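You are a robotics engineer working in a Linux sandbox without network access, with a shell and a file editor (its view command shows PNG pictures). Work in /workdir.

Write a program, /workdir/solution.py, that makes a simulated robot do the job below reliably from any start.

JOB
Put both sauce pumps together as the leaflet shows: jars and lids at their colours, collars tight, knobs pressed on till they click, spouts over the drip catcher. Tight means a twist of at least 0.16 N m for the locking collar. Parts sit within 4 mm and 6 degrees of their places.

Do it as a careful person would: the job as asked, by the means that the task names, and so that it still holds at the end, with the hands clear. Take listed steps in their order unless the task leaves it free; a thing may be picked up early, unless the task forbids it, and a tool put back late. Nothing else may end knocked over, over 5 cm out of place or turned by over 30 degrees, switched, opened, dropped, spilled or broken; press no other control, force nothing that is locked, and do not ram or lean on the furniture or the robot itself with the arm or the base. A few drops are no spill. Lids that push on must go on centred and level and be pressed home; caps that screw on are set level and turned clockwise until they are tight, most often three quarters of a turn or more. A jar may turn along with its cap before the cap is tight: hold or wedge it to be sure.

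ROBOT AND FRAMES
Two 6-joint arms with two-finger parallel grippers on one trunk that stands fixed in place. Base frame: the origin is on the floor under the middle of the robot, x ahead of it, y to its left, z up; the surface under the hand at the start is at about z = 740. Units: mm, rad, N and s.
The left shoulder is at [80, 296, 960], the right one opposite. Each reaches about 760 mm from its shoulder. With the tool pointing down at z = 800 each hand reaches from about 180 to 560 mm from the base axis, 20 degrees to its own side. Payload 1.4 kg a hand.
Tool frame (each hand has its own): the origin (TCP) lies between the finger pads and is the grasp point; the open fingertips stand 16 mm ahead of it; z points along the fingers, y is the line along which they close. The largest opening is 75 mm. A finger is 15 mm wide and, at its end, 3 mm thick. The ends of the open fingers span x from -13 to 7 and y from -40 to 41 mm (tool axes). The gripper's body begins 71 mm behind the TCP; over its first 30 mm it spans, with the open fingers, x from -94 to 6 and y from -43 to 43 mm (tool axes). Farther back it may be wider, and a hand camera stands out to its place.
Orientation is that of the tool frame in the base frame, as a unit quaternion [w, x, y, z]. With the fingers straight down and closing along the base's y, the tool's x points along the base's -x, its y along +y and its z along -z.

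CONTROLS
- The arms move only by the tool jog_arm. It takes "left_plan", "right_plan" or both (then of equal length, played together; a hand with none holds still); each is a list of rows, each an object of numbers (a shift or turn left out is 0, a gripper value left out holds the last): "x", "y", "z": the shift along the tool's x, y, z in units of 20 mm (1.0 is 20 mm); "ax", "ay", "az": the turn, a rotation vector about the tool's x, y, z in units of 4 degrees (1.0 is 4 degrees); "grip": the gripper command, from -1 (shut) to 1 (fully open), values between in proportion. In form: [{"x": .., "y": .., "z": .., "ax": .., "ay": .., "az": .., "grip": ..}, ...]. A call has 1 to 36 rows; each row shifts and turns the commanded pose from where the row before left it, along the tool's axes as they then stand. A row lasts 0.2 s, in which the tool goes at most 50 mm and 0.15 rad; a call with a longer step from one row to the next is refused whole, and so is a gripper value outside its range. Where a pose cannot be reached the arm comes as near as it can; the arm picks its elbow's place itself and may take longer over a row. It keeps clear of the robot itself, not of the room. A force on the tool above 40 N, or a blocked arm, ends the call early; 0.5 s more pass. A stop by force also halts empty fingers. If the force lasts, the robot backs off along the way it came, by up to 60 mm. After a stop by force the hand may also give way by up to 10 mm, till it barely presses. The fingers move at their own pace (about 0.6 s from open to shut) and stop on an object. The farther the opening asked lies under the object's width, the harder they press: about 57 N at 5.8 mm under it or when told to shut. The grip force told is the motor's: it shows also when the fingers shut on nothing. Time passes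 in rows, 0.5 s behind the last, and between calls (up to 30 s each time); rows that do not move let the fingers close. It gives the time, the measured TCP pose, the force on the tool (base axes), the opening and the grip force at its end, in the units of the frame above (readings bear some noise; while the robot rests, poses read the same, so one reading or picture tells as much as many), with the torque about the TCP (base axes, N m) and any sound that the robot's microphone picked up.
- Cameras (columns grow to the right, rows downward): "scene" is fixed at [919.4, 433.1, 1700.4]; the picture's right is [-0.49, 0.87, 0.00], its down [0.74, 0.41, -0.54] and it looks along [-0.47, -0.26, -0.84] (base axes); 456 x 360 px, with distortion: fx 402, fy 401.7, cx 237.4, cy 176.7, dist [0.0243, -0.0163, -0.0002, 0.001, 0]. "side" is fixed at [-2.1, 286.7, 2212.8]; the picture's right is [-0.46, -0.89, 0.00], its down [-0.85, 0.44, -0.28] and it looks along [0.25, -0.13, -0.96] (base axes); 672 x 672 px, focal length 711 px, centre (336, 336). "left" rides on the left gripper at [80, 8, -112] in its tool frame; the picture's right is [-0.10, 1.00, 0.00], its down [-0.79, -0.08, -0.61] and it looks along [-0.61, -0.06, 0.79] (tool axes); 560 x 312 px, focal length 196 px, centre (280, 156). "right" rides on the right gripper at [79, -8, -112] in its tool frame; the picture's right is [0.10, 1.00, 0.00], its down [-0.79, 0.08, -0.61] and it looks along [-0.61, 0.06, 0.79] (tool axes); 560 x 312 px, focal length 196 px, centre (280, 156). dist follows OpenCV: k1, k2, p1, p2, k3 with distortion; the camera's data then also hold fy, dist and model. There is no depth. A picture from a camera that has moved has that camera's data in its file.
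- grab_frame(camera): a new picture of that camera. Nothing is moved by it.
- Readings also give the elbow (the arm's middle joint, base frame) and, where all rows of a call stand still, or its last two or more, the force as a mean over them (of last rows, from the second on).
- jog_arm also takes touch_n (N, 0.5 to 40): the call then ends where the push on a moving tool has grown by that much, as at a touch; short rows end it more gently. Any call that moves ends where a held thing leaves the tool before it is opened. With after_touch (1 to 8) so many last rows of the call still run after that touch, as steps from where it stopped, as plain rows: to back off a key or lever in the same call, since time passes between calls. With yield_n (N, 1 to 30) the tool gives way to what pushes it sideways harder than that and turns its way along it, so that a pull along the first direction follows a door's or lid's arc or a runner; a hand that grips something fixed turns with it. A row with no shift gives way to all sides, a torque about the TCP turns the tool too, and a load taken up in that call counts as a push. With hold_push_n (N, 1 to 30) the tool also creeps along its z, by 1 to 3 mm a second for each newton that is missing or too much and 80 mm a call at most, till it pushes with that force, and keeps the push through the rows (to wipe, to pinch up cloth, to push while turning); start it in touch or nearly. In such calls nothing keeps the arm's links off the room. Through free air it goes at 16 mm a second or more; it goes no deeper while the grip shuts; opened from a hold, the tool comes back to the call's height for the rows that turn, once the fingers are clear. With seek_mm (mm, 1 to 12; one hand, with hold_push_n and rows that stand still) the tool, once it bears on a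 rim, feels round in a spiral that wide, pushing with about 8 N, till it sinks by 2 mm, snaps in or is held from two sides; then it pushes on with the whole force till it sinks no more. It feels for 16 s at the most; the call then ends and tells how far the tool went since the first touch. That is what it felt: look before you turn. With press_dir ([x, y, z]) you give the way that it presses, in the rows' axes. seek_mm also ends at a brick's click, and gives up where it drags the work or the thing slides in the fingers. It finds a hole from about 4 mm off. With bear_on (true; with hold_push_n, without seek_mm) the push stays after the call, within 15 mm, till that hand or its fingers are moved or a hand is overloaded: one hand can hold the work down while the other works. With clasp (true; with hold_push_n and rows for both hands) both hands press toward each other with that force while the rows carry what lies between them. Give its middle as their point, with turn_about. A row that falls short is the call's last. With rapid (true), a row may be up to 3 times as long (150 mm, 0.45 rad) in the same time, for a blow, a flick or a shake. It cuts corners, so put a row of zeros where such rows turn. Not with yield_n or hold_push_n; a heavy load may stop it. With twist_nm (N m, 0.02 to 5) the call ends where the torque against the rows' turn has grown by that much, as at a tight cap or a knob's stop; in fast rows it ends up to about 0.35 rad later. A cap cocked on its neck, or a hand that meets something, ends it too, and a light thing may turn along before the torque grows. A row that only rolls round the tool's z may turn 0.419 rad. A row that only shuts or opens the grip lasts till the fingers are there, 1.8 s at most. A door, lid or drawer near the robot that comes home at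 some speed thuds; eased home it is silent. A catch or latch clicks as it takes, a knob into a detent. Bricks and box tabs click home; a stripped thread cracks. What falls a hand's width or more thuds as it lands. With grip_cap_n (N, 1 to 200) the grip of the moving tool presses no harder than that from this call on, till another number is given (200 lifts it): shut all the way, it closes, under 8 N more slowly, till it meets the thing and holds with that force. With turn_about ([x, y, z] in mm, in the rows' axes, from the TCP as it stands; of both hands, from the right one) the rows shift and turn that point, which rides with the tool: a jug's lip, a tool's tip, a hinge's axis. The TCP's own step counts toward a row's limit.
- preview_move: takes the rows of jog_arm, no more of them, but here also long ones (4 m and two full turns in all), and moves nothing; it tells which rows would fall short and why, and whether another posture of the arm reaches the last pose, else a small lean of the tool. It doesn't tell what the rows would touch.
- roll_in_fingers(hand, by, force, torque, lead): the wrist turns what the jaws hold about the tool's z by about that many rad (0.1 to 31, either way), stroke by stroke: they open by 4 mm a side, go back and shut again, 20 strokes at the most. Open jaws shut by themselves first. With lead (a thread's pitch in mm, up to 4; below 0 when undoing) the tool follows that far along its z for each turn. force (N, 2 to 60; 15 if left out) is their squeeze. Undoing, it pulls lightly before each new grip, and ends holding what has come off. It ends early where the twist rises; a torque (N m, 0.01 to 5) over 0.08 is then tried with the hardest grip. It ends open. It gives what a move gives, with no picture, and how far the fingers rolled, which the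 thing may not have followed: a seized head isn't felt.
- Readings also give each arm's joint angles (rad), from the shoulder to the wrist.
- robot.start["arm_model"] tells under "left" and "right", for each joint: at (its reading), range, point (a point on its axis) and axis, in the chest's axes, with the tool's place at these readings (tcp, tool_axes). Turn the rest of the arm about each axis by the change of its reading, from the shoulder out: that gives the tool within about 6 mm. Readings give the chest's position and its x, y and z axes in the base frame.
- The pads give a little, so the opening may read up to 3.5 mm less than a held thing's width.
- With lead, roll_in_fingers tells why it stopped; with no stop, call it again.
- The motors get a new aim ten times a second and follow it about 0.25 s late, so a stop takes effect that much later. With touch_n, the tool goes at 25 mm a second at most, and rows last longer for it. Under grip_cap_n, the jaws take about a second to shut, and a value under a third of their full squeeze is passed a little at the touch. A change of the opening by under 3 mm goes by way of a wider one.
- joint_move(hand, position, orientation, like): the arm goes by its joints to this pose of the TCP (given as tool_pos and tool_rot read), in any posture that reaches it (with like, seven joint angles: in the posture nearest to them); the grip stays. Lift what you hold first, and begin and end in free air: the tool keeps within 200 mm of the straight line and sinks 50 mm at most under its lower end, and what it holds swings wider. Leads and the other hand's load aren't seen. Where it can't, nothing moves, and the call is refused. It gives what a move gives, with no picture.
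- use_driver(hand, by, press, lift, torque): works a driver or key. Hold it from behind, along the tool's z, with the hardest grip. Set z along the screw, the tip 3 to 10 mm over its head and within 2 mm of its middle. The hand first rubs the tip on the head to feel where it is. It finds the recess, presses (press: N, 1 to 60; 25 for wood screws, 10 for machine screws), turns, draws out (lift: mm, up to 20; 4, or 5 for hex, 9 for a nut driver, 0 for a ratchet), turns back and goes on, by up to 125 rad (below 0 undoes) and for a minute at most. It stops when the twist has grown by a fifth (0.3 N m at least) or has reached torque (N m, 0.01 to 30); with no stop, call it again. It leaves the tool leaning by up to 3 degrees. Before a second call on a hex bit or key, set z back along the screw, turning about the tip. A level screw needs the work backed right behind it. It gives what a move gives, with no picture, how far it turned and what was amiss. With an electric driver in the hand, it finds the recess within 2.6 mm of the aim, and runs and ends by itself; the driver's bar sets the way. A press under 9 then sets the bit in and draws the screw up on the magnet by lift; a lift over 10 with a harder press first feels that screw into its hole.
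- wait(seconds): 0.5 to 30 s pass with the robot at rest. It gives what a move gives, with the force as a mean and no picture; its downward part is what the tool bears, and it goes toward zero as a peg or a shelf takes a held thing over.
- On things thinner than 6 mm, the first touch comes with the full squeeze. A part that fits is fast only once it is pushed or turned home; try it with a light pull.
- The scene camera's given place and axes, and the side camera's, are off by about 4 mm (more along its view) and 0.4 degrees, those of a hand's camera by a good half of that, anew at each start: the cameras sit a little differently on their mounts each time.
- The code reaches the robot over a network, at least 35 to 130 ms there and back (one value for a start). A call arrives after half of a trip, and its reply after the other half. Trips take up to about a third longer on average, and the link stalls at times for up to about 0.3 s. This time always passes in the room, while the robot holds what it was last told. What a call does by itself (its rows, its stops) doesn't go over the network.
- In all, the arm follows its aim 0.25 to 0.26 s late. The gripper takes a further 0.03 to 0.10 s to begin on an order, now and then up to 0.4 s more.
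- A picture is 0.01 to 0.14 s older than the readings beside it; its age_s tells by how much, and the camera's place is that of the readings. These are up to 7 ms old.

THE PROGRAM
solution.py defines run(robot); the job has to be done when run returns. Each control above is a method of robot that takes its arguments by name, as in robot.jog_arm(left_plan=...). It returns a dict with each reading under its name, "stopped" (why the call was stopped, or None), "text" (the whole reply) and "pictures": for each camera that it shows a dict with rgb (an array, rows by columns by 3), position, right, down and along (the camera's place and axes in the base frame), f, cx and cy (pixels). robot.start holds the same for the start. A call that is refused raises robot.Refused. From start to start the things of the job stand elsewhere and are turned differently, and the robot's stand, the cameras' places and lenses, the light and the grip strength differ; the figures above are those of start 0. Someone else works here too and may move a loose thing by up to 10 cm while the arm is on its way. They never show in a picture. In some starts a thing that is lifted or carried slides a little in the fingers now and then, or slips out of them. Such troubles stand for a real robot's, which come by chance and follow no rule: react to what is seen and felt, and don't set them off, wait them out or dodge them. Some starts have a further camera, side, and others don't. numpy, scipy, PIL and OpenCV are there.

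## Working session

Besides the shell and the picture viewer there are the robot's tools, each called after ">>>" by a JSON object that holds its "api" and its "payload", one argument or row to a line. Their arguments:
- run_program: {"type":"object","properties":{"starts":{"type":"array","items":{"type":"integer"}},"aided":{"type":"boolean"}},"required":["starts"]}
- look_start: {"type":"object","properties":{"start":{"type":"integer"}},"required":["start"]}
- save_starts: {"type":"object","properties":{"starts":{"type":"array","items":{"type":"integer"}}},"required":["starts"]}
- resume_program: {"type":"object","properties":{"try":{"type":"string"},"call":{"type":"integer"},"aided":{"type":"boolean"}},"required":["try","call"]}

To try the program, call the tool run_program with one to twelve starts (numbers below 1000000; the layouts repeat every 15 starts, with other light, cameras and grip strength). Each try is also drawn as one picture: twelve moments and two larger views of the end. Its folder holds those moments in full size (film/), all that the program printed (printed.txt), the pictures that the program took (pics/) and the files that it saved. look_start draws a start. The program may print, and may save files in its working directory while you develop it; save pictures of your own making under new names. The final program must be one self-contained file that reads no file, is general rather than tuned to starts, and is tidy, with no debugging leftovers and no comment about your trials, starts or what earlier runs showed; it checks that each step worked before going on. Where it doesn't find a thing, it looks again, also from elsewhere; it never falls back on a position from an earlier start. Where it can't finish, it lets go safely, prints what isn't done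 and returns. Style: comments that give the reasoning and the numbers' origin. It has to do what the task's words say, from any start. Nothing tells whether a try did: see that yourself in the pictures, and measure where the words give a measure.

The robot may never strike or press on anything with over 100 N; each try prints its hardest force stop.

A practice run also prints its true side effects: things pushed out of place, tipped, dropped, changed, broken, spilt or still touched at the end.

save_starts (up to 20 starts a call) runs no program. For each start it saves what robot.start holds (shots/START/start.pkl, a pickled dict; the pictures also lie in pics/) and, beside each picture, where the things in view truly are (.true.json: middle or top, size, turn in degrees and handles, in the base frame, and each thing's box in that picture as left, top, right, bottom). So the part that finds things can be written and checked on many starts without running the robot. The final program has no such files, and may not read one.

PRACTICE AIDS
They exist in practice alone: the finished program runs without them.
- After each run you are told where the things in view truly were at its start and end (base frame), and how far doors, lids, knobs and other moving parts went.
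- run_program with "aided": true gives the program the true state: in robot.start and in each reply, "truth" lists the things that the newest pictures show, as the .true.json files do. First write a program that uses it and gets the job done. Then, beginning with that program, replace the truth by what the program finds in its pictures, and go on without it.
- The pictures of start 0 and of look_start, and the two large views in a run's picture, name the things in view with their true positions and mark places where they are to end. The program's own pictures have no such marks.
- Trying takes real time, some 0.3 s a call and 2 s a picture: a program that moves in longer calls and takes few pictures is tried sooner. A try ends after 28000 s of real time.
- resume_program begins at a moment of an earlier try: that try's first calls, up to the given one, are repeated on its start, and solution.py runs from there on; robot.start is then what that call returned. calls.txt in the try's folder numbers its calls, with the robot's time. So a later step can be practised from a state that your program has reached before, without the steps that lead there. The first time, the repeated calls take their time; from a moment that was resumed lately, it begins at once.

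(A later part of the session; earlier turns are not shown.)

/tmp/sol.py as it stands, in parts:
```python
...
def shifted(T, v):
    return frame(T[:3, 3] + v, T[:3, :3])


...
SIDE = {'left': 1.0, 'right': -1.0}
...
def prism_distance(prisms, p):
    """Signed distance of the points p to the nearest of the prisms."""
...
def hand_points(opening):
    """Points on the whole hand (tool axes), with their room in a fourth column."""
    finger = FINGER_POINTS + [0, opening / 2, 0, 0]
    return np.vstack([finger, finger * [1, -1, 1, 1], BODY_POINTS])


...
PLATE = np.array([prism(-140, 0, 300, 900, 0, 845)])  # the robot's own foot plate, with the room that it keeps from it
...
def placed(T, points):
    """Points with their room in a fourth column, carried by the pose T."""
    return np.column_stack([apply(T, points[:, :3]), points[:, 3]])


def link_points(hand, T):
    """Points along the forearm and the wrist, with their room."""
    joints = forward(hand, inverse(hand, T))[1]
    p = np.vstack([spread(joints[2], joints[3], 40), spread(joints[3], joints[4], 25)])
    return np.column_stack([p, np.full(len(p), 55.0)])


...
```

```bash
cd /workdir; cat src/find.py src/hand.py src/dev.py
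```

```text
# ---------------------------------------------------------------- finding things

def silhouette(picture, kind, T, grow):
    """The pixels that a part at T (in the picture's frame) covers, and so many mm round them."""
    mask = np.zeros(picture.covered.shape, np.uint8)
    p = apply(T, kind.cloud)
    p = p[p[:, 2] > 40]
    uv = np.rint(picture.project(p)).astype(int)
    inside = (uv >= 0).all(1) & (uv < [picture.width, picture.height]).all(1)
    size = np.ceil((kind.step / 2 + grow) * picture.f / p[:, 2]).astype(int)
    for n in np.unique(size[inside]):
        dots = np.zeros_like(mask)
        dots[tuple(uv[inside & (size == n)].T[::-1])] = 1
        mask |= cv2.dilate(dots, cv2.getStructuringElement(cv2.MORPH_ELLIPSE, (2 * n + 1, 2 * n + 1)))
    return mask > 0


class Finder:
    """Finds parts in the pictures that the world holds. Tints, summed over all pictures on a map of the table, propose
    places; there the parts' edges are fitted in several pictures at once. What is found is masked out."""

    CELL = 4.0

    def __init__(self, world, low=(120, -620), high=(850, 850)):
        self.world, self.pictures = world, list(world.pictures)
        self.cells = np.stack(np.meshgrid(*[np.arange(a, b, self.CELL) for a, b in zip(low, high)], indexing='ij'), -1)
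        self.explained = {picture: picture.covered.copy() for picture in self.pictures}

    def heat(self, tint, height, size):
        """How much of the tint the pictures show at that height over each cell, on average over size mm."""
        xy = self.cells.reshape(-1, 2)
        points = np.column_stack([xy, self.world.ground(xy) + height])
        total, weight = np.zeros((2, len(xy)))
        for picture in self.pictures:
            p = apply(inv(picture.T), points)
            at = np.flatnonzero(picture.shows(p))
            u, v = np.rint(picture.project(p[at])).astype(int).T
            w = ~self.explained[picture][v, u] * (300 / np.linalg.norm(p[at], axis=1)) ** 3
            total[at] += w * picture.tint(tint)[v, u]
            weight[at] += w
        total, weight = [cv2.GaussianBlur(a.reshape(self.cells.shape[:2]), (0, 0), size / self.CELL) for a in (total, weight)]
        return total / (weight + 0.25)

    def explain(self, thing):
        for picture in self.pictures:
            T = self.world.in_camera(picture, thing)
            if thing.kind.tint == 'green':  # things lie on the mats, so only their edges are accounted for
                lines, edges = np.zeros(picture.covered.shape + (2,), np.uint8), Edges(picture, thing.shape, T, most=9999)
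                u, v = np.rint(edges.uv).astype(int).T
                lines[v, u, (np.abs(edges.p[:, :2]).max(1) > 149).astype(int)] = 1
                holders, border = cv2.dilate(lines, np.ones((7, 7))).transpose(2, 0, 1) > 0
                self.explained[picture] |= holders | border & picture.straight()  # a ball may lie right on the border
            else:
                self.explained[picture] |= silhouette(picture, thing.kind, T, 2.0)

    def views(self, shape, T, most):
        """The nearest pictures that show a shape at T unhidden, as a fit takes them."""
        probes = apply(T, shape.middle + 0.3 * (shape.high - shape.low) * np.vstack([np.eye(3), -np.eye(3)]))
        ranked = []
        for picture in self.pictures:
            C = inv(picture.T)
            p = apply(C, probes)
            ok = picture.shows(p)
            if ok.sum() >= 3:
                u, v = np.rint(picture.project(p[ok])).astype(int).T
                ranked.append((((~self.explained[picture][v, u]).sum() + 1) / np.linalg.norm(p.mean(0)) ** 2, picture, C))
        ranked.sort(key=lambda r: -r[0])
        return [(picture, C, self.world.in_the_way(picture, shape, C @ T)) for _, picture, C in ranked[:most]]

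    def scan(self, kind, rest, period, spot, reach):
        """The best few poses of a part that rests in that way within reach of the spot, by a coarse match of edges."""
        shape, found = kind.shape, []
        base = frame((*spot, self.world.ground(spot[None])[0]))
        views = self.views(shape, base @ rest, 3)
        stride = 30 if shape.radius < 100 else 15
        shifts = np.linspace(-reach, reach, 2 * min(10, math.ceil(reach / 2.5)) + 1)
        grid = np.stack(np.meshgrid(shifts, shifts, np.radians([-stride / 3, 0, stride / 3] if period else [0])), -1).reshape(-1, 3)
        moves = np.zeros((len(grid), 6))
        moves[:, [0, 1, 5]] = grid
        for yaw in range(0, period or 1, stride):
            U = frame(R=rot_z(yaw)) @ rest
            edges = [e for picture, C, others in views for e in cues(picture, shape, C @ base @ U, others, 70)]
            if edges:
                worth = agreement(edges, moves @ adjoint(inv(U)).T, 1.4 if shape.radius < 35 else 2.8)
                found.append((worth.max(), nudge(base, moves[worth.argmax()]) @ U))
        return [T for _, T in sorted(found, key=lambda f: -f[0])[:2]]

    def settle(self, kind, T):
        """Fits a part from a rough resting pose."""
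        T = self.world.grounded(kind, T)
        return Fit(self.views(kind.shape, T, 4), kind.shape, T, self.world.resting(kind, T, 4.0, 7.0), 700)

    def adopt(self, kind, T):
        """Adds a part to the world, and lets every picture have its say on it."""
        thing = self.world.add(kind, T, self.world.resting(kind, T, 3.0, 3.0))
        for picture in self.pictures:
            self.world.study(picture, [thing])
        self.explain(thing)
        if kind.name == 'spout' and tilt_of(T) > 135:
            thing.rise += 18  # out of its holder

    def find_mats(self):
        """The two green mats come first: they are large enough to be fitted while the arms' errors are still unknown.
        Each is the square that covers the most green; the one with the small parts' holders is on the right."""
        green, side = np.minimum(self.heat('green', MAT, 4) * 2, 1).astype(np.float32), round(300 / self.CELL)
        found = []
        for _ in range(2):
            best = (0,)
            for yaw in range(-20, 21, 2):
                turn = cv2.getRotationMatrix2D((side * 0.7, side * 0.7), -yaw, 1)
                turn[:, 2] += turn[:, :2] @ [side * 0.2, side * 0.2]
                square = cv2.warpAffine(np.ones((side, side), np.float32), turn, (round(side * 1.4) | 1,) * 2)
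                covered = cv2.filter2D(green, -1, square, borderType=cv2.BORDER_CONSTANT)
                at = np.unravel_index(covered.argmax(), covered.shape)
                best = max(best, (covered[at], *self.cells[at], -yaw))
            if best[0] < 0.2 * side ** 2:
                return
            found.append(frame((*best[1:3], TABLE), rot_z(best[3] - 90)))
            green[np.abs(self.cells - best[1:3]).max(-1) < 190] = 0
        for name, T in zip(('small mat', 'lid mat'), sorted(found, key=lambda T: T[1, 3])):
            self.world.add(KINDS[name], T, variances([15, 15, 0.2], [0.05, 0.05, 4]))
        # The pictures that show most of a mat go first, and narrow down where the others have to search.
        pairs = [(picture, mat) for picture in self.pictures for mat in self.world.mats()]
        for _ in range(2):
            shown = {(p, m): Edges(p, m.shape, self.world.in_camera(p, m), most=9999).weight.sum() for p, m in pairs}
            pairs = [(p, m) for p, m in sorted(pairs, key=shown.get, reverse=True)
                     if shown[p, m] > 80 and not self.world.study(p, [m])[m].good]
        for mat in self.world.mats():
            self.explain(mat)

    def plausible(self, kind, fit):
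        """Whether a fit shows enough edges, has the part's tint, and takes up no room that another thing has."""
        if fit.score < kind.least_score:
            return False
        cloud = apply(fit.T, kind.cloud[::3])
        if any((t.shape.distance(apply(inv(t.T), cloud)) < 1).mean() > 0.15 for t in self.world.things
               if t.kind.tint != 'green' and kind.name != 'stand'):
            return False
        shares = []
        for picture, C, _ in fit.views:
            mask = silhouette(picture, kind, C @ fit.T, -1.0) & ~self.explained[picture]
            shares.append((picture.tint(kind.tint)[mask].sum(), mask.sum()))
        tinted, whole = np.sum(shares, 0)
        trace('      tint', round(tinted / max(whole, 1), 2))
        return tinted > (0.15 if kind.name in ('leaflet', 'stand', 'body') else 0.4) * max(whole, 20)

    def best(self, kind, poses):
        """The best plausible fit from those rough poses, as a list of one or none."""
        fits = sorted((self.settle(kind, T) for T in poses), key=lambda fit: -fit.score)
        trace('   ', kind.name, [(*apply(f.T, kind.shape.middle)[:2].round().astype(int).tolist(), round(180 - tilt_of(f.T)), round(f.score, 2)) for f in fits[:4]])
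        return next(([fit] for fit in fits if self.plausible(kind, fit)), [])

    def best_near(self, kind, rests, spot, reach):
        return self.best(kind, [T for rest, period in rests for T in
                                self.scan(kind, shifted(rest, -apply(rest, kind.shape.middle) * [1, 1, 0]), period, spot, reach)])

    def missing(self, kind):
        return len(self.world.named(kind.name)) < kind.count

    def candidates(self, kind, rests):
        """Fits at the most promising places: in the kind's holders, and where its tint stands alone and is not accounted for."""
        for x, y in kind.holders if rests is kind.rests else ():
            spot = apply(self.world.mats()[0].T, (x, y, 0))[:2]
            yield from self.best(kind, self.scan(kind, LEVEL, 0 if kind.round else 360, spot, 2.5))
        size, untried, known = kind.shape.radius * 0.35, self.world.on_table(self.cells, 6), None
        for leaflet in self.world.named('leaflet'):  # nothing can be fetched from under it or behind it
            across, behind = ((self.cells - leaflet.T[:2, 3]) @ np.array([leaflet.T[:2, 0], unit(leaflet.T[:2, 1])]).T).transpose(2, 0, 1)
            untried &= (np.abs(across) > 225) | (behind < -68)
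        for _ in range((24 if kind.shape.radius < 30 else 12) if rests else 0):
            if known != len(self.world.things):
                known, heat = len(self.world.things), self.heat(kind.tint, np.clip(apply(rests[0][0], kind.shape.middle)[2], 8, 50), size)
                heat -= 0.7 * cv2.GaussianBlur(heat, (0, 0), (2 * size + 20) / self.CELL)
            if (heat * untried).max() > 0.08:
                spot = self.cells[np.unravel_index((heat * untried).argmax(), heat.shape)]
                trace(spot, round((heat * untried).max(), 2))
                untried &= np.linalg.norm(self.cells - spot, axis=-1) > max(1.5 * size, 20)
                yield from self.best_near(kind, rests, spot, min(0.55 * kind.shape.radius + 4, 60))

    def find(self, kind):
        """Looks for the missing parts of a kind: as they usually rest, and then as they may have fallen. A clear fit
        is taken at once, a weak one only if no other spot has a better."""
        def trust(fit):
            middle = apply(fit.T, kind.shape.middle)
            return fit.score - 0.15 * sum(k is kind and np.linalg.norm(at - middle) < 15 for k, at in self.world.misses)

        def take(fit):
            if self.missing(kind) and self.plausible(kind, fit):
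                if fit.score < 0.55 or kind.round:  # it may lie another way up
                    fit = max([fit] + self.best_near(kind, likely, apply(fit.T, kind.shape.middle)[:2], 12), key=trust)
                self.adopt(kind, fit.T)

        weak, likely = [], kind.rests + (kind.falls if any(k is kind for k, _ in self.world.misses) else [])
        for rests in (kind.rests, kind.falls):
            for fit in self.candidates(kind, rests) if self.missing(kind) else ():
                weak.append(fit)
                if trust(fit) > kind.least_score + 0.12:
                    take(weak.pop())
                if not self.missing(kind):
                    return
            for fit in sorted(weak, key=trust, reverse=True):
                if rests is kind.falls or trust(fit) > kind.least_score + 0.05:
                    take(fit)

    def marks(self, T):
        """How much the colour marks of a stand at T show red on the left and yellow on the right, less the opposite."""
        patch = np.array([(x, -30.6, z) for x in range(26, 75, 6) for z in (37, 40, 43)])
        seen = []
        for side in (-1, 1):
            shown = []
            for picture in self.pictures:
                C = inv(picture.T) @ T
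                p = apply(C, patch * [side, 1, 1])
                if inv(C)[1, 3] < -30 - 0.2 * inv(C)[2, 3] and picture.shows(p).all():
                    u, v = np.rint(picture.project(p)).astype(int).T
                    shown.append(side * (picture.tint('yellow') - picture.tint('red'))[v, u].mean())
            seen.append(max(shown, key=abs, default=0))
        return sum(seen) / 2

    def find_stand(self):
        """The stand is too smooth to show on the map, so the gap between the mats is searched, and then farther out.
        Its pockets look the same from both ends, but only its front has the colour marks."""
        kind, middle, fits = KINDS['stand'], np.mean([mat.T[:2, 3] for mat in self.world.mats()], 0), []
        for aside in (0, -110, 110):
            for ahead in (-100, 10, 120):
                poses = self.scan(kind, LEVEL, 360, middle + [ahead, aside], 60)
                for fit in self.best(kind, poses):
                    fits += [fit] + self.best(kind, [fit.T @ frame((0, 2 * POCKET_Y, 0), rot_z(180))])
            trace('marks', [(round(f.score, 2), round(self.marks(f.T), 2)) for f in fits])
            fits = [fit for fit in fits if abs(self.marks(fit.T)) > 0.12]
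            if fits:
                fit = max(fits, key=lambda fit: fit.score)
                self.world.red_side = -np.sign(self.marks(fit.T))
                return fit
        return None

    def review(self):
        """Fits the things that are known already, and forgets the loose ones that the pictures no longer show."""
        world = self.world
        for thing in [t for t in world.things if t.lost]:
            world.remove(thing)
        for thing in sorted(world.things, key=lambda t: (t.kind.tint != 'green', -t.shape.radius)):
            if thing.name not in FIXED and not thing.parent:
                fit = self.settle(thing.kind, thing.T)
                trace('review', thing.name, fit.score, fit.count)
                if fit.count and fit.score < thing.kind.least_score + 0.04:
                    if len(world.family(thing)) == 1:
                        world.remove(thing)
                        continue
                    fit = self.find_stand() or fit
                world.move(thing, fit.T, world.resting(thing.kind, fit.T, 2.0, 2.0))
            for picture in self.pictures:
                world.study(picture, [thing])
            self.explain(thing)

    def find_all(self):
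        """The kinds are looked for from the plainest to the faintest, so that no part is taken for a smaller one."""
        world = self.world
        if world.mats():
            self.review()
        else:
            self.find_mats()
        if not world.mats():
            raise Trouble('the mats are not to be seen')
        for picture in self.pictures:
            rays = picture.rays(np.dstack(np.mgrid[:picture.height, :picture.width][::-1])) @ picture.T[:3, :3].T
            floor = picture.T[:2, 3] + rays[..., :2] * (TABLE - picture.T[2, 3]) / np.minimum(rays[..., 2:], -1e-3)
            self.explained[picture] |= ~world.on_table(floor, 5)
        for kind in KINDS.values():
            if kind.name == 'leaflet' and self.missing(kind):  # it stands behind the gap between the mats
                for fit in self.best_near(kind, kind.rests, np.mean([mat.T[:2, 3] for mat in world.mats()], 0) + [240, 0], 60):
                    self.adopt(kind, fit.T)
            if kind.name == 'stand' and self.missing(kind):
                for fit in filter(None, [self.find_stand()]):
                    self.adopt(kind, fit.T)
            if kind.name not in FIXED + ('stand',):
                self.find(kind)


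# ---------------------------------------------------------------- the hand's own shape

# A finger in the tool's frame, traced in the hand camera's pictures: at each z its thickness and its far edge. Its
# near face is flat.
FINGER_Z = np.array([-57.0, -46, -36, -20, -4, 8, 14, 16])
FINGER_THICK = np.array([25.0, 23.3, 18.8, 11.8, 6.8, 5.0, 3.8, 3.2])
FINGER_FAR = np.array([-94.0, -92, -63, -39, -24, -16, -10.5, -8])
FINGER_NEAR, FINGER_TIP = 6.0, 16.0


def finger_points():
    """Points on one finger, from its pad outward, each with the room that it is to keep: little at the tip."""
    points = []
    for z in (16, 13, 9, 5, 0, -6, -13, -20, -28, -37, -46, -57, -66):
        far, thick, room = np.interp(z, FINGER_Z, FINGER_FAR), np.interp(z, FINGER_Z, FINGER_THICK), 1.2 + 0.06 * (16 - z)
        for x in np.linspace(far, FINGER_NEAR, math.ceil((FINGER_NEAR - far) / (3.5 + 0.09 * (16 - z))) + 1):
            points += [(x, y, z, room) for y in np.linspace(room, max(thick, room), 2 + (thick > 12))]
    return np.array(points)


def body_points():
    """The same for the gripper's body (a box), the motor, the camera and its stalk (round bars)."""
    box = np.stack(np.meshgrid(np.linspace(-92, 4, 9), np.linspace(-42, 42, 8), np.linspace(-100, -62, 4)), -1)
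    points = [(*p, 9) for p in box.reshape(-1, 3) if abs(p[0] + 44) > 45 or abs(p[1]) > 40 or p[2] > -63]
    for a, b, radius in (((-44, 0, -100), (-44, 0, -190), 44), ((86, -16, -120), (86, 16, -120), 37), ((80, 0, -127), (0, 0, -127), 22)):
        points += [(*p, radius) for p in spread(a, b, 15)]
    return np.array(points)


FINGER_POINTS, BODY_POINTS = finger_points(), body_points()
# The corners that come lowest when the tool is tilted, with their room.
HAND_CORNERS = np.array([(x, s * y, z, room) for s in (-1, 1) for x, y, z, room in (
    (6, 12, 16, 1.2), (-8, 12, 16, 1.2), (-16, 12, 8, 1.7), (-92, 42, -46, 5), (-92, 42, -62, 9), (86, 16, -120, 37))])


def hand_points(opening):
    """Points on the whole hand (tool axes), with their room in a fourth column."""
    finger = FINGER_POINTS + [0, opening / 2, 0, 0]
    return np.vstack([finger, finger * [1, -1, 1, 1], BODY_POINTS])


def finger_lines(opening):
    """The three edges of each finger that the camera sees: near outer, near inner and far inner."""
    near, inner = np.full(8, FINGER_NEAR), np.full(8, opening / 2 + 0.8)
    return np.array([[np.stack([x, side * y, FINGER_Z], 1) for x, y in
                      ((near, inner + FINGER_THICK - 1.6), (near, inner), (FINGER_FAR, inner))] for side in (-1, 1)])


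def hand_mask(picture, mount, opening):
    """The pixels that the hand itself covers."""
    mask = np.zeros((picture.height, picture.width), np.uint8)
    for finger in finger_lines(opening):
        uv = picture.project(apply(inv(mount), finger))
        for k in range(7):
            cv2.fillConvexPoly(mask, cv2.convexHull(np.rint(uv[:, k:k + 2].reshape(-1, 2) * 8).astype(np.int32)), 1, shift=3)
    rack = picture.project(apply(inv(mount), [(6, -68, -58), (6, 68, -58)]))
    cv2.fillConvexPoly(mask, np.int32([*rack, *(rack[::-1] + [0, picture.height])]), 1)
    return cv2.dilate(mask, np.ones((5, 5), np.uint8)) > 0


class Fingers:
    """The fingers' outline as a shape to fit: it tells where the camera truly sits on the hand."""

    slack, core, tube, ball = 0.0, None, None, None

    def __init__(self, opening):
        # The edges that stand out against the room, as traced: (z, outer y beyond the pad) and (z, far x).
        outer = [(14, 3.0), (8, 4.2), (-4, 6.05), (-20, 11), (-36, 18), (-48, 23), (-57, 24.2)]
        far = [(13, -10.5), (6, -17), (-4, -23.9), (-16, -31.2), (-28, -39), (-40, -48)]
        pieces = []
        for s in (-1, 1):
            lines = [[(FINGER_NEAR, s * (opening / 2 + y), z) for z, y in outer],
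                     [(5.8, s * (opening / 2 + y), FINGER_TIP) for y in (1.3, 2.3)]]
            if opening > 25:
                lines.append([(x, s * (opening / 2 + 0.78), z) for z, x in far])
            pieces += [(np.array(a), np.array(b)) for line in lines for a, b in zip(line, line[1:])]
        self.points = np.array([a + (b - a) * (k + 0.5) / 4 for a, b in pieces for k in range(4)])
        self.along = np.array([unit(b - a) for a, b in pieces for _ in range(4)])

    def outline(self, eye):
        return self.points, self.along

    def visible(self, points, eye):
        return np.ones(len(points), bool)


# ---------------------------------------------------------------- development only
import os, sys, pickle, time, glob, json, traceback, io
np.set_printoptions(precision=1, suppress=True, linewidth=200)
cv2.setNumThreads(1)
CONF = json.load(open('/workdir/dev.json'))
LOG = open('log.txt', 'w', buffering=1)
START = int(os.getcwd().split('start')[-1].split('_')[0]) if 'start' in os.getcwd() else -1
T0 = time.time()
class Proxy:
    def __init__(s, robot, n=0): s.r, s.n, s.start, s.Refused, s.t, s.truth = robot, n, robot.start, robot.Refused, robot.start.get('time_s', 0), None
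    def fresh(s, a, b):
        new = 'hardest' not in a or s.__dict__.get(a) != b
        s.__dict__[a] = b
        return new
    def __getattr__(s, name):
        f = getattr(s.r, name)
        def call(**k):
            if s.n > CONF.get('calls', 1300) or time.time() - T0 > 60 * CONF.get('minutes', 30): os._exit(0) if s.n > 2500 else None; s.n += 1; raise Stop
            r = f(**k); s.n += 1; s.t = r.get('time_s', s.t)
            if r.get('truth'): s.truth = r['truth']
            extra = {a: b for a, b in r.items() if not a.startswith(('left_', 'right_', 'chest')) and a not in ('text', 'pictures', 'truth', 'time_s') and b and name != 'grab_frame' and 'allow a turn' not in a and a not in ('stops so far', 'head pan, tilt') and PX.fresh(a, b)}
            if extra: note('   <<', name, str({a: b for a, b in extra.items() if not a.startswith('stopped in')}).replace('; the commanded pose is now the measured one', ''))
            return r
        return call
def fmt(v):
    if isinstance(v, np.floating): v = float(v)
    if isinstance(v, np.ndarray) and v.shape == (6,): return f'{v[:3]}{np.degrees(v[3:])}'
    return f'{v:.2f}' if isinstance(v, float) else str(v)
def note(*a): print(f'{PX.n:4d} {PX.t:4.0f}', *map(fmt, a), file=LOG)
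def trace(*a):
    if CONF.get('trace', 1): note('      ~', *a)
class Save(pickle.Pickler):
    def persistent_id(s, o):
        if isinstance(o, type) and globals().get(o.__name__) is o: return ('class', o.__name__)
        if isinstance(o, Kind): return ('kind', o.name)
        if isinstance(o, Shape): return ('shape', next(k.name for k in KINDS.values() if k.shape is o))
        if isinstance(o, Proxy): return ('robot', 0)
        if isinstance(o, dict) and 'red jar' in o and isinstance(o['red jar'], Grips): return ('grips', 0)
        if isinstance(o, dict) and 'text' in o: return ('reply', 0)
class Load(pickle.Unpickler):
    def persistent_load(s, p):
        k, n = p
        return globals()[n] if k == 'class' else KINDS[n] if k == 'kind' else KINDS[n].shape if k == 'shape' else PX if k == 'robot' else all_grips() if k == 'grips' else {}
class Stop(BaseException): pass
def mark(job):
    Save(open(f'state_{PX.n}.pkl', 'wb')).dump(job)
    placed_ = [t.name for t in job.world.things if t.parent]
    note('MARK', len(placed_), 'cpu', round(time.process_time()))
    if job.sited and len(placed_) >= CONF.get('stop', 99): raise Stop
def _get(s): return {k: v for k, v in s.__dict__.items() if k not in ('gx', 'gy', 'fields', 'tints')}
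def _set(s, d):
    Picture.__init__(s, dict(rgb=d['rgb'], f=d['f'], cx=0, cy=0, position=[0, 0, 0], right=[1, 0, 0], down=[0, 1, 0], along=[0, 0, 1])); s.__dict__.update(d)
Picture.__getstate__, Picture.__setstate__ = _get, _set
_find_all = Finder.find_all
def find_all(self):
    if LAGS: Save(open(f'survey_{PX.n}.pkl', 'wb')).dump((self.world, PX.truth))
    t = time.process_time(); _find_all(self)
    note('FOUND in', round(time.process_time() - t), 'missing', [k.name for k in KINDS.values() if self.missing(k)], 'loose', ' '.join(f"{t.name}{tuple(apply(t.T, t.shape.middle)[:2].round().astype(int).tolist())}t{180 - tilt_of(t.T):.0f}".replace(' ', '') for t in self.world.things if not t.parent and t.name not in FIXED))
Finder.find_all = find_all
_study = World.study
def study(self, picture, things=None):
    fits = _study(self, picture, things)
    if len(self.pictures) == 1:
        note('   fit', ' '.join(f"{t.name}:{f.score:.2f}/{f.count:.0f}" + (f"/s{f.surprise:.1f}" if f.count else '') + ('' if f.good else '!') for t, f in fits.items()))
        os.makedirs('looks', exist_ok=True)
        uv = [(np.vstack([e.uv for e, _ in f.seen]).astype(np.float16), f.found.astype(np.float16)) for f in fits.values() if f.count]
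        pickle.dump(dict(rgb=picture.rgb, uv=uv, T=picture.T, hand=picture.arm.hand, width=picture.arm.width, mount=picture.arm.mount.T, truth=PX.truth,
                         things=[(t.name, self.in_camera(picture, t), bool(t.holder), t in fits) for t in self.things]), open(f'looks/{PX.n}.pkl', 'wb'))
    return fits
World.study = study
_follow = Arm.follow
LAGS = open('lags.txt', 'w', buffering=1) if 'start' in os.getcwd() else None
def follow(self, path, *a, **k):
    q0, l0 = self.q.copy(), self.lag.copy()
    Q = [self.joints_for(T) for T in path[-3:]]
    r = _follow(self, path, *a, **k)
    print(json.dumps(dict(n=PX.n, hand=self.hand, held=bool(self.held), rows=len(path), q0=q0.tolist(), l0=l0.tolist(), goal=[q.tolist() for q in Q], q=self.q.tolist(), lag=self.lag.tolist())), file=LAGS)
    return r
Arm.follow = follow
def run(robot):
    global PX
    resume = CONF.get('resume') if robot.start.get('time_s', 0) > 0 else None
    PX = Proxy(robot, resume[1] if resume else 0)
    try:
        if resume:
            job = Load(open(f'/workdir/runs/{resume[0]}/state_{resume[1]}.pkl', 'rb')).load()
            for arm in job.world.arms.values(): arm.__dict__.setdefault('failures', []); arm.__dict__.setdefault('bumped', False)
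            for t in job.world.things: t.__dict__.setdefault('lost', False); t.__dict__.setdefault('turned', 0)
            job.planner.__dict__.setdefault('random', np.random.default_rng(0)); job.__dict__.setdefault('unconfirmed', []); job.world.__dict__.setdefault('misses', []); job.world.__dict__.setdefault('red_side', -1)
        else: job = Job(PX)
        if CONF.get('script'): exec(open(CONF['script']).read(), globals(), dict(job=job))
        else: job.do()
    except Stop: pass
    except Exception as e:
        note(traceback.format_exc()[-1500:]); print(repr(e))
    import resource
    note('END cpu', round(time.process_time()), 'MB', resource.getrusage(resource.RUSAGE_SELF).ru_maxrss // 1024)
```

```bash
cd /workdir; cat exp/prev.py; head -c 1500 runs/033_start13/prev.jsonl; python3 - <<'EOF'
import json,re,collections
c=collections.Counter()
for r in ('033_start13','033_start2'):
    for l in open(f'runs/{r}/prev.jsonl'):
        d=json.loads(l)
        c[re.sub(r'[-\d.]+','#',d['text'])[:200]]+=1
for k,v in c.most_common(14): print(v,k)
EOF
```

```text
rng=np.random.default_rng(START); out=open('prev.jsonl','w',buffering=1)
for arm in job.world.arms.values():
    job.move(arm, tool_at(arm.hand,*PARKED), 30)
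t0=time.time(); n=0
while n<900 and time.time()-t0<270:
    arm=job.world.arms[rng.choice(['left','right'])]
    y=SIDE[arm.hand]*rng.uniform(-120,560); z=rng.choice([rng.uniform(750,800),rng.uniform(750,1100)])
    a=rng.uniform(0,360); R=rot_z(a)@rot_y(rng.uniform(0,50))@rot_z(rng.uniform(0,360))@DOWN
    if rng.random()<.6: p0,d=np.array([340,y,z]),np.array([-6.,0,0])
    else: p0,d=np.array([rng.uniform(165,240),y,925]),np.array([0,0,-5.])
    Ts=np.array([frame(p0+k*d,R) for k in range(36)])
    ok=joint_room(inverse(arm.hand,Ts))>0.02
    m=int(np.argmin(ok)) if not ok.all() else 36
    if m<22: continue
    rows=[]; at=arm.aim
    for T in Ts[:m]:
        s=gap(at,T); at=T
        rows.append(dict(zip(('x','y','z','ax','ay','az'),map(float,np.r_[s[:3]/20,np.degrees(s[3:])/4]))))
    try: r=PX.r.preview_move(**{arm.hand+'_plan':rows})
    except PX.Refused as e: print(e); continue
    n+=1
    print(json.dumps(dict(hand=arm.hand,T=Ts[0].tolist(),d=d.tolist(),m=m,text=r['text'])),file=out)
{"hand": "left", "T": [[-0.364942987280465, -0.9256367473900219, -0.10006611772239045, 340.0], [-0.9308711002504261, 0.36475194527416616, 0.020856968554245358, 555.0772684168866], [0.017193334562307986, 0.10076026151183128, -0.9947621619998903, 959.6421783283699], [0.0, 0.0, 0.0, 1.0]], "d": [-6.0, 0.0, 0.0], "m": 36, "text": "every row is in reach"}
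{"hand": "right", "T": [[-0.38904629704369587, 0.9210288246537619, 0.01867840768101475, 214.47534906369685], [0.8875064586213285, 0.3692972943957717, 0.2755935308699949, -255.87164246848397], [0.2469317003991517, 0.12379585012783181, -0.9610927753495554, 925.0], [0.0, 0.0, 0.0, 1.0]], "d": [0.0, 0.0, -5.0], "m": 36, "text": "every row is in reach"}
{"hand": "left", "T": [[-0.8759112466815472, 0.47990567883846946, 0.04969936976829295, 340.0], [0.4112382912171996, 0.7964870541867364, -0.44327355024825527, 523.0845420920547], [-0.2523143986647124, -0.36783000412082023, -0.8950075599093797, 880.075272305693], [0.0, 0.0, 0.0, 1.0]], "d": [-6.0, 0.0, 0.0], "m": 36, "text": "every row is in reach"}
{"hand": "right", "T": [[0.705570244472802, -0.3729877956831048, 0.6025369153720367, 233.123961931667], [-0.09796441222874515, -0.8934477750163996, -0.438353792335508, -178.4848121094734], [0.7018358811369414, 0.2502622176632015, -0.6669296952145927, 925.0], [0.0, 0.0, 0.0, 1.0]], "d": [0.0, 0.0, -5.0], "m": 36, "text": "right hand would fall short: row 1, 2, 3, 4, 5, 6, 7, 8, 9, 10, 11, 12, 13, 14, 15, 16, 17, 18, 19, 20, 21, 22, 23, 24, 25,488 every row is in reach
47 left hand would fall short: row #, #, #, #, #, #, #, #, # (row #: the arm would meet the robot's body; short by # mm and # rad; no clear posture reaches the last pose from here)
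45 right hand would fall short: row #, #, #, #, #, #, #, #, #, # (row #: the arm would meet the robot's body; short by # mm and # rad; no clear posture reaches the last pose from here)
41 left hand would fall short: row #, #, #, #, #, #, #, #, #, #, # (row #: the arm would meet the robot's body; short by # mm and # rad; no clear posture reaches the last pose from here)
38 right hand would fall short: row #, #, #, #, #, #, #, #, #, #, # (row #: the arm would meet the robot's body; short by # mm and # rad; no clear posture reaches the last pose from here)
38 right hand would fall short: row #, #, #, #, #, #, #, #, # (row #: the arm would meet the robot's body; short by # mm and # rad; no clear posture reaches the last pose from here)
33 left hand would fall short: row #, #, #, #, #, #, #, #, #, #, #, #, #, #, #, #, #, #, #, #, #, #, #, #, #, #, #, #, #, #, #, #, #, #, #, # (row #: joint # at its end (# is at the shoulder); short by #
30 left hand would fall short: row #, #, #, #, #, #, #, # (row #: the arm would meet the robot's body; short by # mm and # rad; no clear posture reaches the last pose from here)
27 right hand would fall short: row #, #, #, #, #, #, #, #, #, #, #, #, #, #, #, #, #, #, #, #, #, #, #, #, # (row #: the arm would meet the robot's body; short by # mm and # rad; no clear posture reache
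26 right hand would fall short: row #, #, #, #, #, #, #, # (row #: the arm would meet the robot's body; short by # mm and # rad; no clear posture reaches the last pose from here)
24 left hand would fall short: row #, #, #, #, #, #, # (row #: the arm would meet the robot's body; short by # mm and # rad; no clear posture reaches the last pose from here)
23 right hand would fall short: row # (row #: the arm would meet the robot's body; short by # mm and # rad; no clear posture reaches the last pose from here; it does with the tool turned by [#, #, #] rad
23 right hand would fall short: row #, #, #, #, #, #, # (row #: the arm would meet the robot's body; short by # mm and # rad; no clear posture reaches the last pose from here)
23 left hand would fall short: row #, #, #, #, #, #, #, #, #, #, #, #, #, #, #, #, #, #, #, #, #, #, #, #, # (row #: the arm would meet the robot's body; short by # mm and # rad; no clear posture reaches
```

```bash
cd /workdir; cat src/kin.py | sed -n 95,196p; cat tools/state.py tools/dbg.py
```

```text
def quat_to_matrix(q):
    w, x, y, z = unit(q)
    return np.array([[1 - 2 * (y * y + z * z), 2 * (x * y - w * z), 2 * (x * z + w * y)],
                     [2 * (x * y + w * z), 1 - 2 * (x * x + z * z), 2 * (y * z - w * x)],
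                     [2 * (x * z - w * y), 2 * (y * z + w * x), 1 - 2 * (x * x + y * y)]])


def matrix_to_quat(R):
    v = rotvec(R)
    a = np.linalg.norm(v)
    return [math.cos(a / 2), *(v * (math.sin(a / 2) / a if a > 1e-9 else 0.5))]


def wrap(deg):
    return (deg + 180) % 360 - 180


DOWN = np.diag([-1.0, 1.0, -1.0])  # fingers straight down, camera on the robot's side

# Link lengths read off robot.start["arm_model"]; both arms are alike, and angles are used in the left arm's sense.
SIDE = {'left': 1.0, 'right': -1.0}
SHOULDER_OFF, UPPER, FORE, FORE_BEND = 20.0, 264.0, math.hypot(245, 60), math.atan2(60, 245)
WRIST, TCP_IN_WRIST = 74.0, np.array([44.0, 0.0, 166.3])
Q_LOW = np.array([-2.58, -1.536, 0.035, -1.536, 0.035, -2.059])
Q_HIGH = np.array([2.58, 2.059, 3.054, 1.536, 3.107, 2.059])


def arm_base(hand):
    return np.array([60.0, 300.0 * SIDE[hand], 960.0])


def forward(hand, q):
    """Tool pose at the six joint angles, and a point and the axis of each joint."""
    c, s = math.cos(q[0]), math.sin(q[0])
    out, side = np.array([c, -s, 0.0]), np.array([s, c, 0.0])
    base = arm_base(hand)
    shoulder = base + SHOULDER_OFF * out
    elbow = shoulder + UPPER * (math.sin(q[1]) * out + math.cos(q[1]) * UP)
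    a = q[1] + q[2] - math.pi / 2 - FORE_BEND
    knuckle = elbow + FORE * (math.cos(a) * out - math.sin(a) * UP)
    pitch = q[1] + q[2] + q[3] - math.pi
    down = -math.sin(pitch) * out - math.cos(pitch) * UP
    ahead = math.cos(pitch) * out - math.sin(pitch) * UP
    wrist = knuckle + WRIST * down
    b = q[4] - math.pi / 2
    z = math.cos(b) * down + math.sin(b) * side
    y0 = math.cos(b) * side - math.sin(b) * down
    x = -math.cos(q[5]) * ahead - math.sin(q[5]) * y0
    y = math.cos(q[5]) * y0 - math.sin(q[5]) * ahead
    R = np.array([x, y, z]).T
    return (frame(wrist + R @ TCP_IN_WRIST, R), np.array([base, shoulder, elbow, knuckle, wrist, wrist]),
            np.array([-UP, side, side, side, ahead, -z]))


def inverse(hand, T):
    """Joint angles (elbow up) for a tool pose, or for a stack of them. Too far a pose gets the stretched arm."""
    x, y, z = T[..., :3, 0], T[..., :3, 1], T[..., :3, 2]
    w = T[..., :3, 3] - TCP_IN_WRIST[0] * x - TCP_IN_WRIST[2] * z - arm_base(hand)
    q0 = -np.arctan2(w[..., 1], w[..., 0])
    c, s = np.cos(q0), np.sin(q0)
    pitch = np.arctan2(s * z[..., 1] - c * z[..., 0], -z[..., 2])
    b = np.arcsin(np.clip(s * z[..., 0] + c * z[..., 1], -1, 1))
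    r = np.hypot(w[..., 0], w[..., 1]) - SHOULDER_OFF + WRIST * np.sin(pitch)
    h = w[..., 2] + WRIST * np.cos(pitch)
    d = np.clip(np.hypot(r, h), 30, UPPER + FORE - 1e-6)
    q1 = np.arctan2(r, h) - np.arccos((UPPER ** 2 + d * d - FORE ** 2) / (2 * UPPER * d))
    q2 = math.pi + FORE_BEND - np.arccos((UPPER ** 2 + FORE ** 2 - d * d) / (2 * UPPER * FORE))
    ahead = np.stack([np.cos(pitch) * c, -np.cos(pitch) * s, -np.sin(pitch)], -1)
    q5 = np.arctan2(-(ahead * y).sum(-1), -(ahead * x).sum(-1))
    return np.stack([q0, q1, q2, pitch + math.pi - q1 - q2, b + math.pi / 2, q5], -1)


def joint_room(q):
    """Angle (rad) left to the nearest joint stop or to the stretched elbow; negative where out of reach."""
    return np.minimum(np.minimum(q - Q_LOW, Q_HIGH - q).min(-1), (q[..., 2] - FORE_BEND - 0.25) / 2)


def swing(hand, A, B, pace=44.0):
    """Tool poses from A to B with the joints turning evenly, no farther apart than a row can go."""
    a, b = inverse(hand, A), inverse(hand, B)
    poses = [forward(hand, a + (b - a) * k / 8)[0] for k in range(9)]
    n = math.ceil(8 * max(length(gap(P, Q)) for P, Q in zip(poses, poses[1:])) / pace - 0.01)
    return [forward(hand, a + (b - a) * (k + 1) / n)[0] for k in range(n)]


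def tool_jacobian(hand, q):
    """How the tool shifts and turns, along its own axes, with each joint."""
    T, points, axes = forward(hand, q)
    return np.hstack([np.cross(axes, T[:3, 3] - points) @ T[:3, :3], axes @ T[:3, :3]]).T


def gravity_torque(hand, q):
    """Torque (N m) of the links' weight about each joint, from rough masses (kg) at the links' middles."""
    T, points, axes = forward(hand, q)
    masses = [((points[2] + points[3]) / 2, 1.0, 3), (points[4], 0.8, 4), (apply(T, [-40, 0, -100]), 0.9, 6),
              ((points[1] + points[2]) / 2, 1.2, 2)]
    torque = np.zeros(6)
    for at, mass, joints in masses:
        arm = at - points[:joints]
        torque[:joints] += 9.8e-3 * mass * (axes[:joints, 1] * arm[:, 0] - axes[:joints, 0] * arm[:, 1])
    return torque
"""from state import *; job=load('011',294)  -- offline access to a checkpoint"""
import os,sys,glob,subprocess
os.environ['OMP_NUM_THREADS']='1'
_src=''.join(open(f'/workdir/src/{f}.py').read() for f in open('/workdir/src/ORDER').read().split())+open('/workdir/src/dev.py').read().replace("open('log.txt', 'w', buffering=1)","sys.stdout")
exec(compile(_src,'sol','exec'),globals())
open('/tmp/sol.py','w').write(_src)
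class _R: start={}; Refused=Exception
PX=Proxy(_R)
def load(run,n): return Load(open(sorted(glob.glob(f'/workdir/runs/{run}*/state_{n}.pkl'),key=len)[0],'rb')).load()
from state import *
import sys
job=load(sys.argv[1],int(sys.argv[2])); w=job.world; P=job.planner
name,colour,parent=job.to_do()[0]
for t in w.things:
    if not t.parent and t.name not in FIXED: print(t.name, apply(t.T,t.shape.middle), 'z-axis', t.T[:3,2].round(2).tolist(), 'x', t.T[:3,0].round(2).tolist()) if t.name==name or len(sys.argv)>3 else None
seat=seat_for(name,parent,w.red_side*(1 if colour=='red' else -1))
part=min([t for t in w.named(name) if not t.parent],key=lambda t:np.linalg.norm((t.T-parent.T@seat.local)[:2,3]))
start,goal=Place([part.T],part.rise),seat.place()
print('goal',goal.poses[0][:3,3],'rise',part.rise)
for hand in SIDE:
    a,b=Stances(P,hand,part,start,True),Stances(P,hand,part,goal,False)
    print(hand,'grips',len(a.grips.tools),'reach first',np.isfinite(a.best).sum(),'last',np.isfinite(b.best).sum(),'both',np.isfinite(a.best+b.best).sum(), 'with room',len(a.best_grips(60,True)),len(b.best_grips(60,True)))
t=time.time(); leg=P.leg(part,start,goal); print(leg and (leg.hand,leg.final,bool(leg.onward),leg.cost,leg.goal[:3,3]),time.time()-t)
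```

```bash
cd /workdir/tools; cat > body.py <<'EOF'
from state import *
import re
D=[]
for r in ('033_start13','033_start2'):
    for l in open(f'/workdir/runs/{r}/prev.jsonl'):
        d=json.loads(l); T=np.array(d['T']); s=np.array(d['d']); t=d['text']
        if 'every row' in t: bad=set(); why=''
        else:
            bad=set(map(int,re.findall(r'\d+',t.split('(')[0]))); why=t.split('(')[1]
        D.append((d['hand'],T,s,d['m'],bad,why))
import collections
print(collections.Counter(re.sub(r'[-\d.]+','#',w.split(';')[0]) for *_,w in D))
# boundary samples: clean rows at first, then bad ones to the end
B=[];OK=[]
for hand,T,s,m,bad,why in D:
    if not bad: OK+= [(hand,shifted(T,s*k)) for k in (m-1,m-4)]
    elif "robot's body" in why and min(bad)>2 and bad==set(range(min(bad),m+1)):
        B.append((hand,shifted(T,s*(min(bad)-1.5)),s)); OK.append((hand,shifted(T,s*(min(bad)-2))))
print(len(B),len(OK))
pickle.dump((B,OK,D),open('/tmp/body.pkl','wb'))
H=hand_points(30)
def now(hand,T):
    p=np.vstack([placed(T,H),link_points(hand,T)]); return (prism_distance(PLATE,p[:,:3])-p[:,3]).min()+4
v=np.array([now(h,T) for h,T,s in B]); print('room at the boundary', np.percentile(v,[0,5,25,50,75,95,100]))
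for (h,T,s),r in sorted(zip(B,v),key=lambda a:a[0][1][1,3]*SIDE[a[0][0]])[::18]:
    p=placed(T,H); low=p[p[:,2]<870]
    print(h,T[:3,3],'dz' if s[2] else 'dx',round(r), 'nearest low x',low[low[:,0].argmin(),:3] if len(low) else '')
EOF
python3 body.py
```

```text
Counter({"row #: the arm would meet the robot's body": 1254, '': 488, 'row #: joint # at its end ': 57, 'row #: joint #, # at its end ': 1})
1222 2198
room at the boundary [-82.3 -23.2  -6.9  -1.3   8.1  23.6 159.3]
left [ 211.  -119.5  762.9] dx -29 nearest low x [156.1 -53.6 829.4]
left [ 196.6 -103.9  847.5] dz 9 nearest low x [ 150.3 -114.9  866.8]
right [211.   86.8 753. ] dx -35 nearest low x [152.   56.5 839. ]
left [168.1 -77.1 877.5] dz 17 nearest low x [148.  -75.7 868.9]
right [188.9  70.1 867.5] dz 13 nearest low x [137.6  70.5 868.4]
right [211.   59.7 784.5] dx -3 nearest low x [157.9  27.4 859. ]
left [192.1 -51.7 847.5] dz 11 nearest low x [153.4   3.2 866.9]
right [175.   38.4 796.9] dx 1 nearest low x [158.1  55.1 789.4]
right [214.2  28.3 807.5] dz -3 nearest low x [193.9  23.1 863.9]
left [218.  -20.9 777.5] dz -6 nearest low x [153.5 -30.2 864.3]
right [175.    9.8 798. ] dx 4 nearest low x [164.1 -28.4 864.4]
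right [213.1   0.7 872.5] dz 6 nearest low x [ 87.5   3.3 867.6]
left [205.    8.7 792.6] dx 2 nearest low x [159.7  17.7 864.9]
left [196.5  13.9 847.5] dz 10 nearest low x [148.  -14.8 868.6]
right [253.  -19.4 798. ] dx 6 nearest low x [156.9 -12.8 864.5]
left [223.   30.5 765.1] dx -11 nearest low x [166.2 -57.4 869.5]
left [235.   36.8 776.4] dx -2 nearest low x [159.6 -23.8 842.2]
left [169.   48.8 782.6] dx -4 nearest low x [153.6  29.2 782.5]
right [211.  -55.9 796.5] dx -1 nearest low x [ 156.  -102.   861.7]
left [194.4  66.3 842.5] dz 8 nearest low x [152.4  23.5 869.1]
left [169.   74.3 869.6] dx 8 nearest low x [153.7  55.  865.3]
left [181.   82.2 754.8] dx -1 nearest low x [157.4  76.7 748.8]
left [180.4  93.3 837.5] dz 7 nearest low x [162.1  71.6 868. ]
right [ 235.  -102.6  765.2] dx -1 nearest low x [ 157.5 -101.7  855.1]
right [ 176.9 -107.5  872.5] dz 16 nearest low x [ 156.5 -115.1  869.7]
right [ 227.  -115.6  802.5] dz 5 nearest low x [161.3 -39.9 865.9]
right [ 187.  -121.9  834.6] dx 7 nearest low x [ 162.4 -125.7  868.1]
right [ 181.  -127.2  829.5] dx 1 nearest low x [ 157.6 -135.8  862.9]
left [205.  134.1 796.4] dx -2 nearest low x [153.7  91.  866.6]
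right [ 253.  -142.7  756. ] dx 1 nearest low x [ 163.7 -109.1  823.7]
right [ 182.3 -150.5  777.5] dz 0 nearest low x [ 163.1 -212.8  864.2]
right [ 168.1 -163.4  872.5] dz 17 nearest low x [ 151.2 -177.1  866.6]
left [170.9 172.8 877.5] dz 14 nearest low x [150.7 180.1 864.7]
right [ 212.7 -183.3  827.5] dz 6 nearest low x [ 159.1 -142.   865.1]
right [ 181.  -191.7  848.8] dx 5 nearest low x [ 162.7 -181.4  835.3]
right [ 174.7 -200.   872.5] dz 14 nearest low x [ 147.8 -205.   868.6]
left [181.  208.7 988.7] dx 129 nearest low x 
right [ 175.  -216.1  775.5] dx -6 nearest low x [ 151.  -209.6  777.5]
right [ 170.5 -221.9  877.5] dz 10 nearest low x [  65.6 -167.1  868.5]
right [ 181.  -228.4  847.5] dx 2 nearest low x [ 157.8 -225.8  863.7]
left [241.  233.5 777.5] dx -8 nearest low x [163.6 319.4 869.7]
left [185.3 242.3 872.5] dz 7 nearest low x [132.6 136.4 864.7]
right [ 307.  -250.6  779.7] dx -15 nearest low x [ 177.2 -246.5  850.3]
right [ 209.3 -258.4  762.5] dz -4 nearest low x [ 165.3 -286.8  857.6]
left [235.  267.5 773.7] dx -11 nearest low x [181.7 137.  818.3]
left [187.  273.7 841.1] dx 7 nearest low x [161.5 274.8 863.5]
right [ 211.  -280.8  751.7] dx -4 nearest low x [ 160.8 -310.   843.4]
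right [ 181.  -286.8  789.1] dx -4 nearest low x [ 159.8 -248.2  830.1]
left [181.  298.7 837.1] dx 0 nearest low x [157.8 288.7 832.2]
right [ 166.5 -308.6  912.5] dz 53 nearest low x 
left [205.  315.6 799.5] dx 36 nearest low x [195.3 331.3 782.8]
left [193.9 322.  852.5] dz 8 nearest low x [149.2 343.  866.5]
left [196.5 331.1 897.5] dz 45 nearest low x 
left [165.1 338.8 897.5] dz 36 nearest low x 
right [ 187.  -347.   820.6] dx 4 nearest low x [ 161.5 -348.7  823. ]
left [165.3 353.6 867.5] dz 13 nearest low x [143.3 362.1 859.4]
left [190.1 364.9 772.5] dz -9 nearest low x [167.7 373.2 765. ]
right [ 168.2 -374.9  877.5] dz 16 nearest low x [ 147.9 -372.3  867.9]
left [181.  386.4 795.4] dx 1 nearest low x [159.3 393.2 785.1]
left [209.1 395.8 877.5] dz 8 nearest low x [149.5 293.7 867.9]
right [ 193.  -408.7  781.7] dx 0 nearest low x [ 164.5 -378.7  847.1]
left [193.  417.3 768.6] dx -2 nearest low x [163.  394.1 827.3]
right [ 193.  -423.1  795.5] dx -2 nearest low x [ 151.8 -509.3  865.7]
left [181.  431.2 767.2] dx -22 nearest low x [141.6 449.5 828.3]
right [ 175.  -440.2  757. ] dx -26 nearest low x [ 123.8 -505.6  828.8]
left [151.  455.2 773.6] dx -45 nearest low x [ 87.  468.  860.3]
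left [175.  476.8 757.2] dx -3 nearest low x [155.6 469.4 743.4]
left [218.8 501.6 782.5] dz -20 nearest low x [131.6 512.6 846.2]
```

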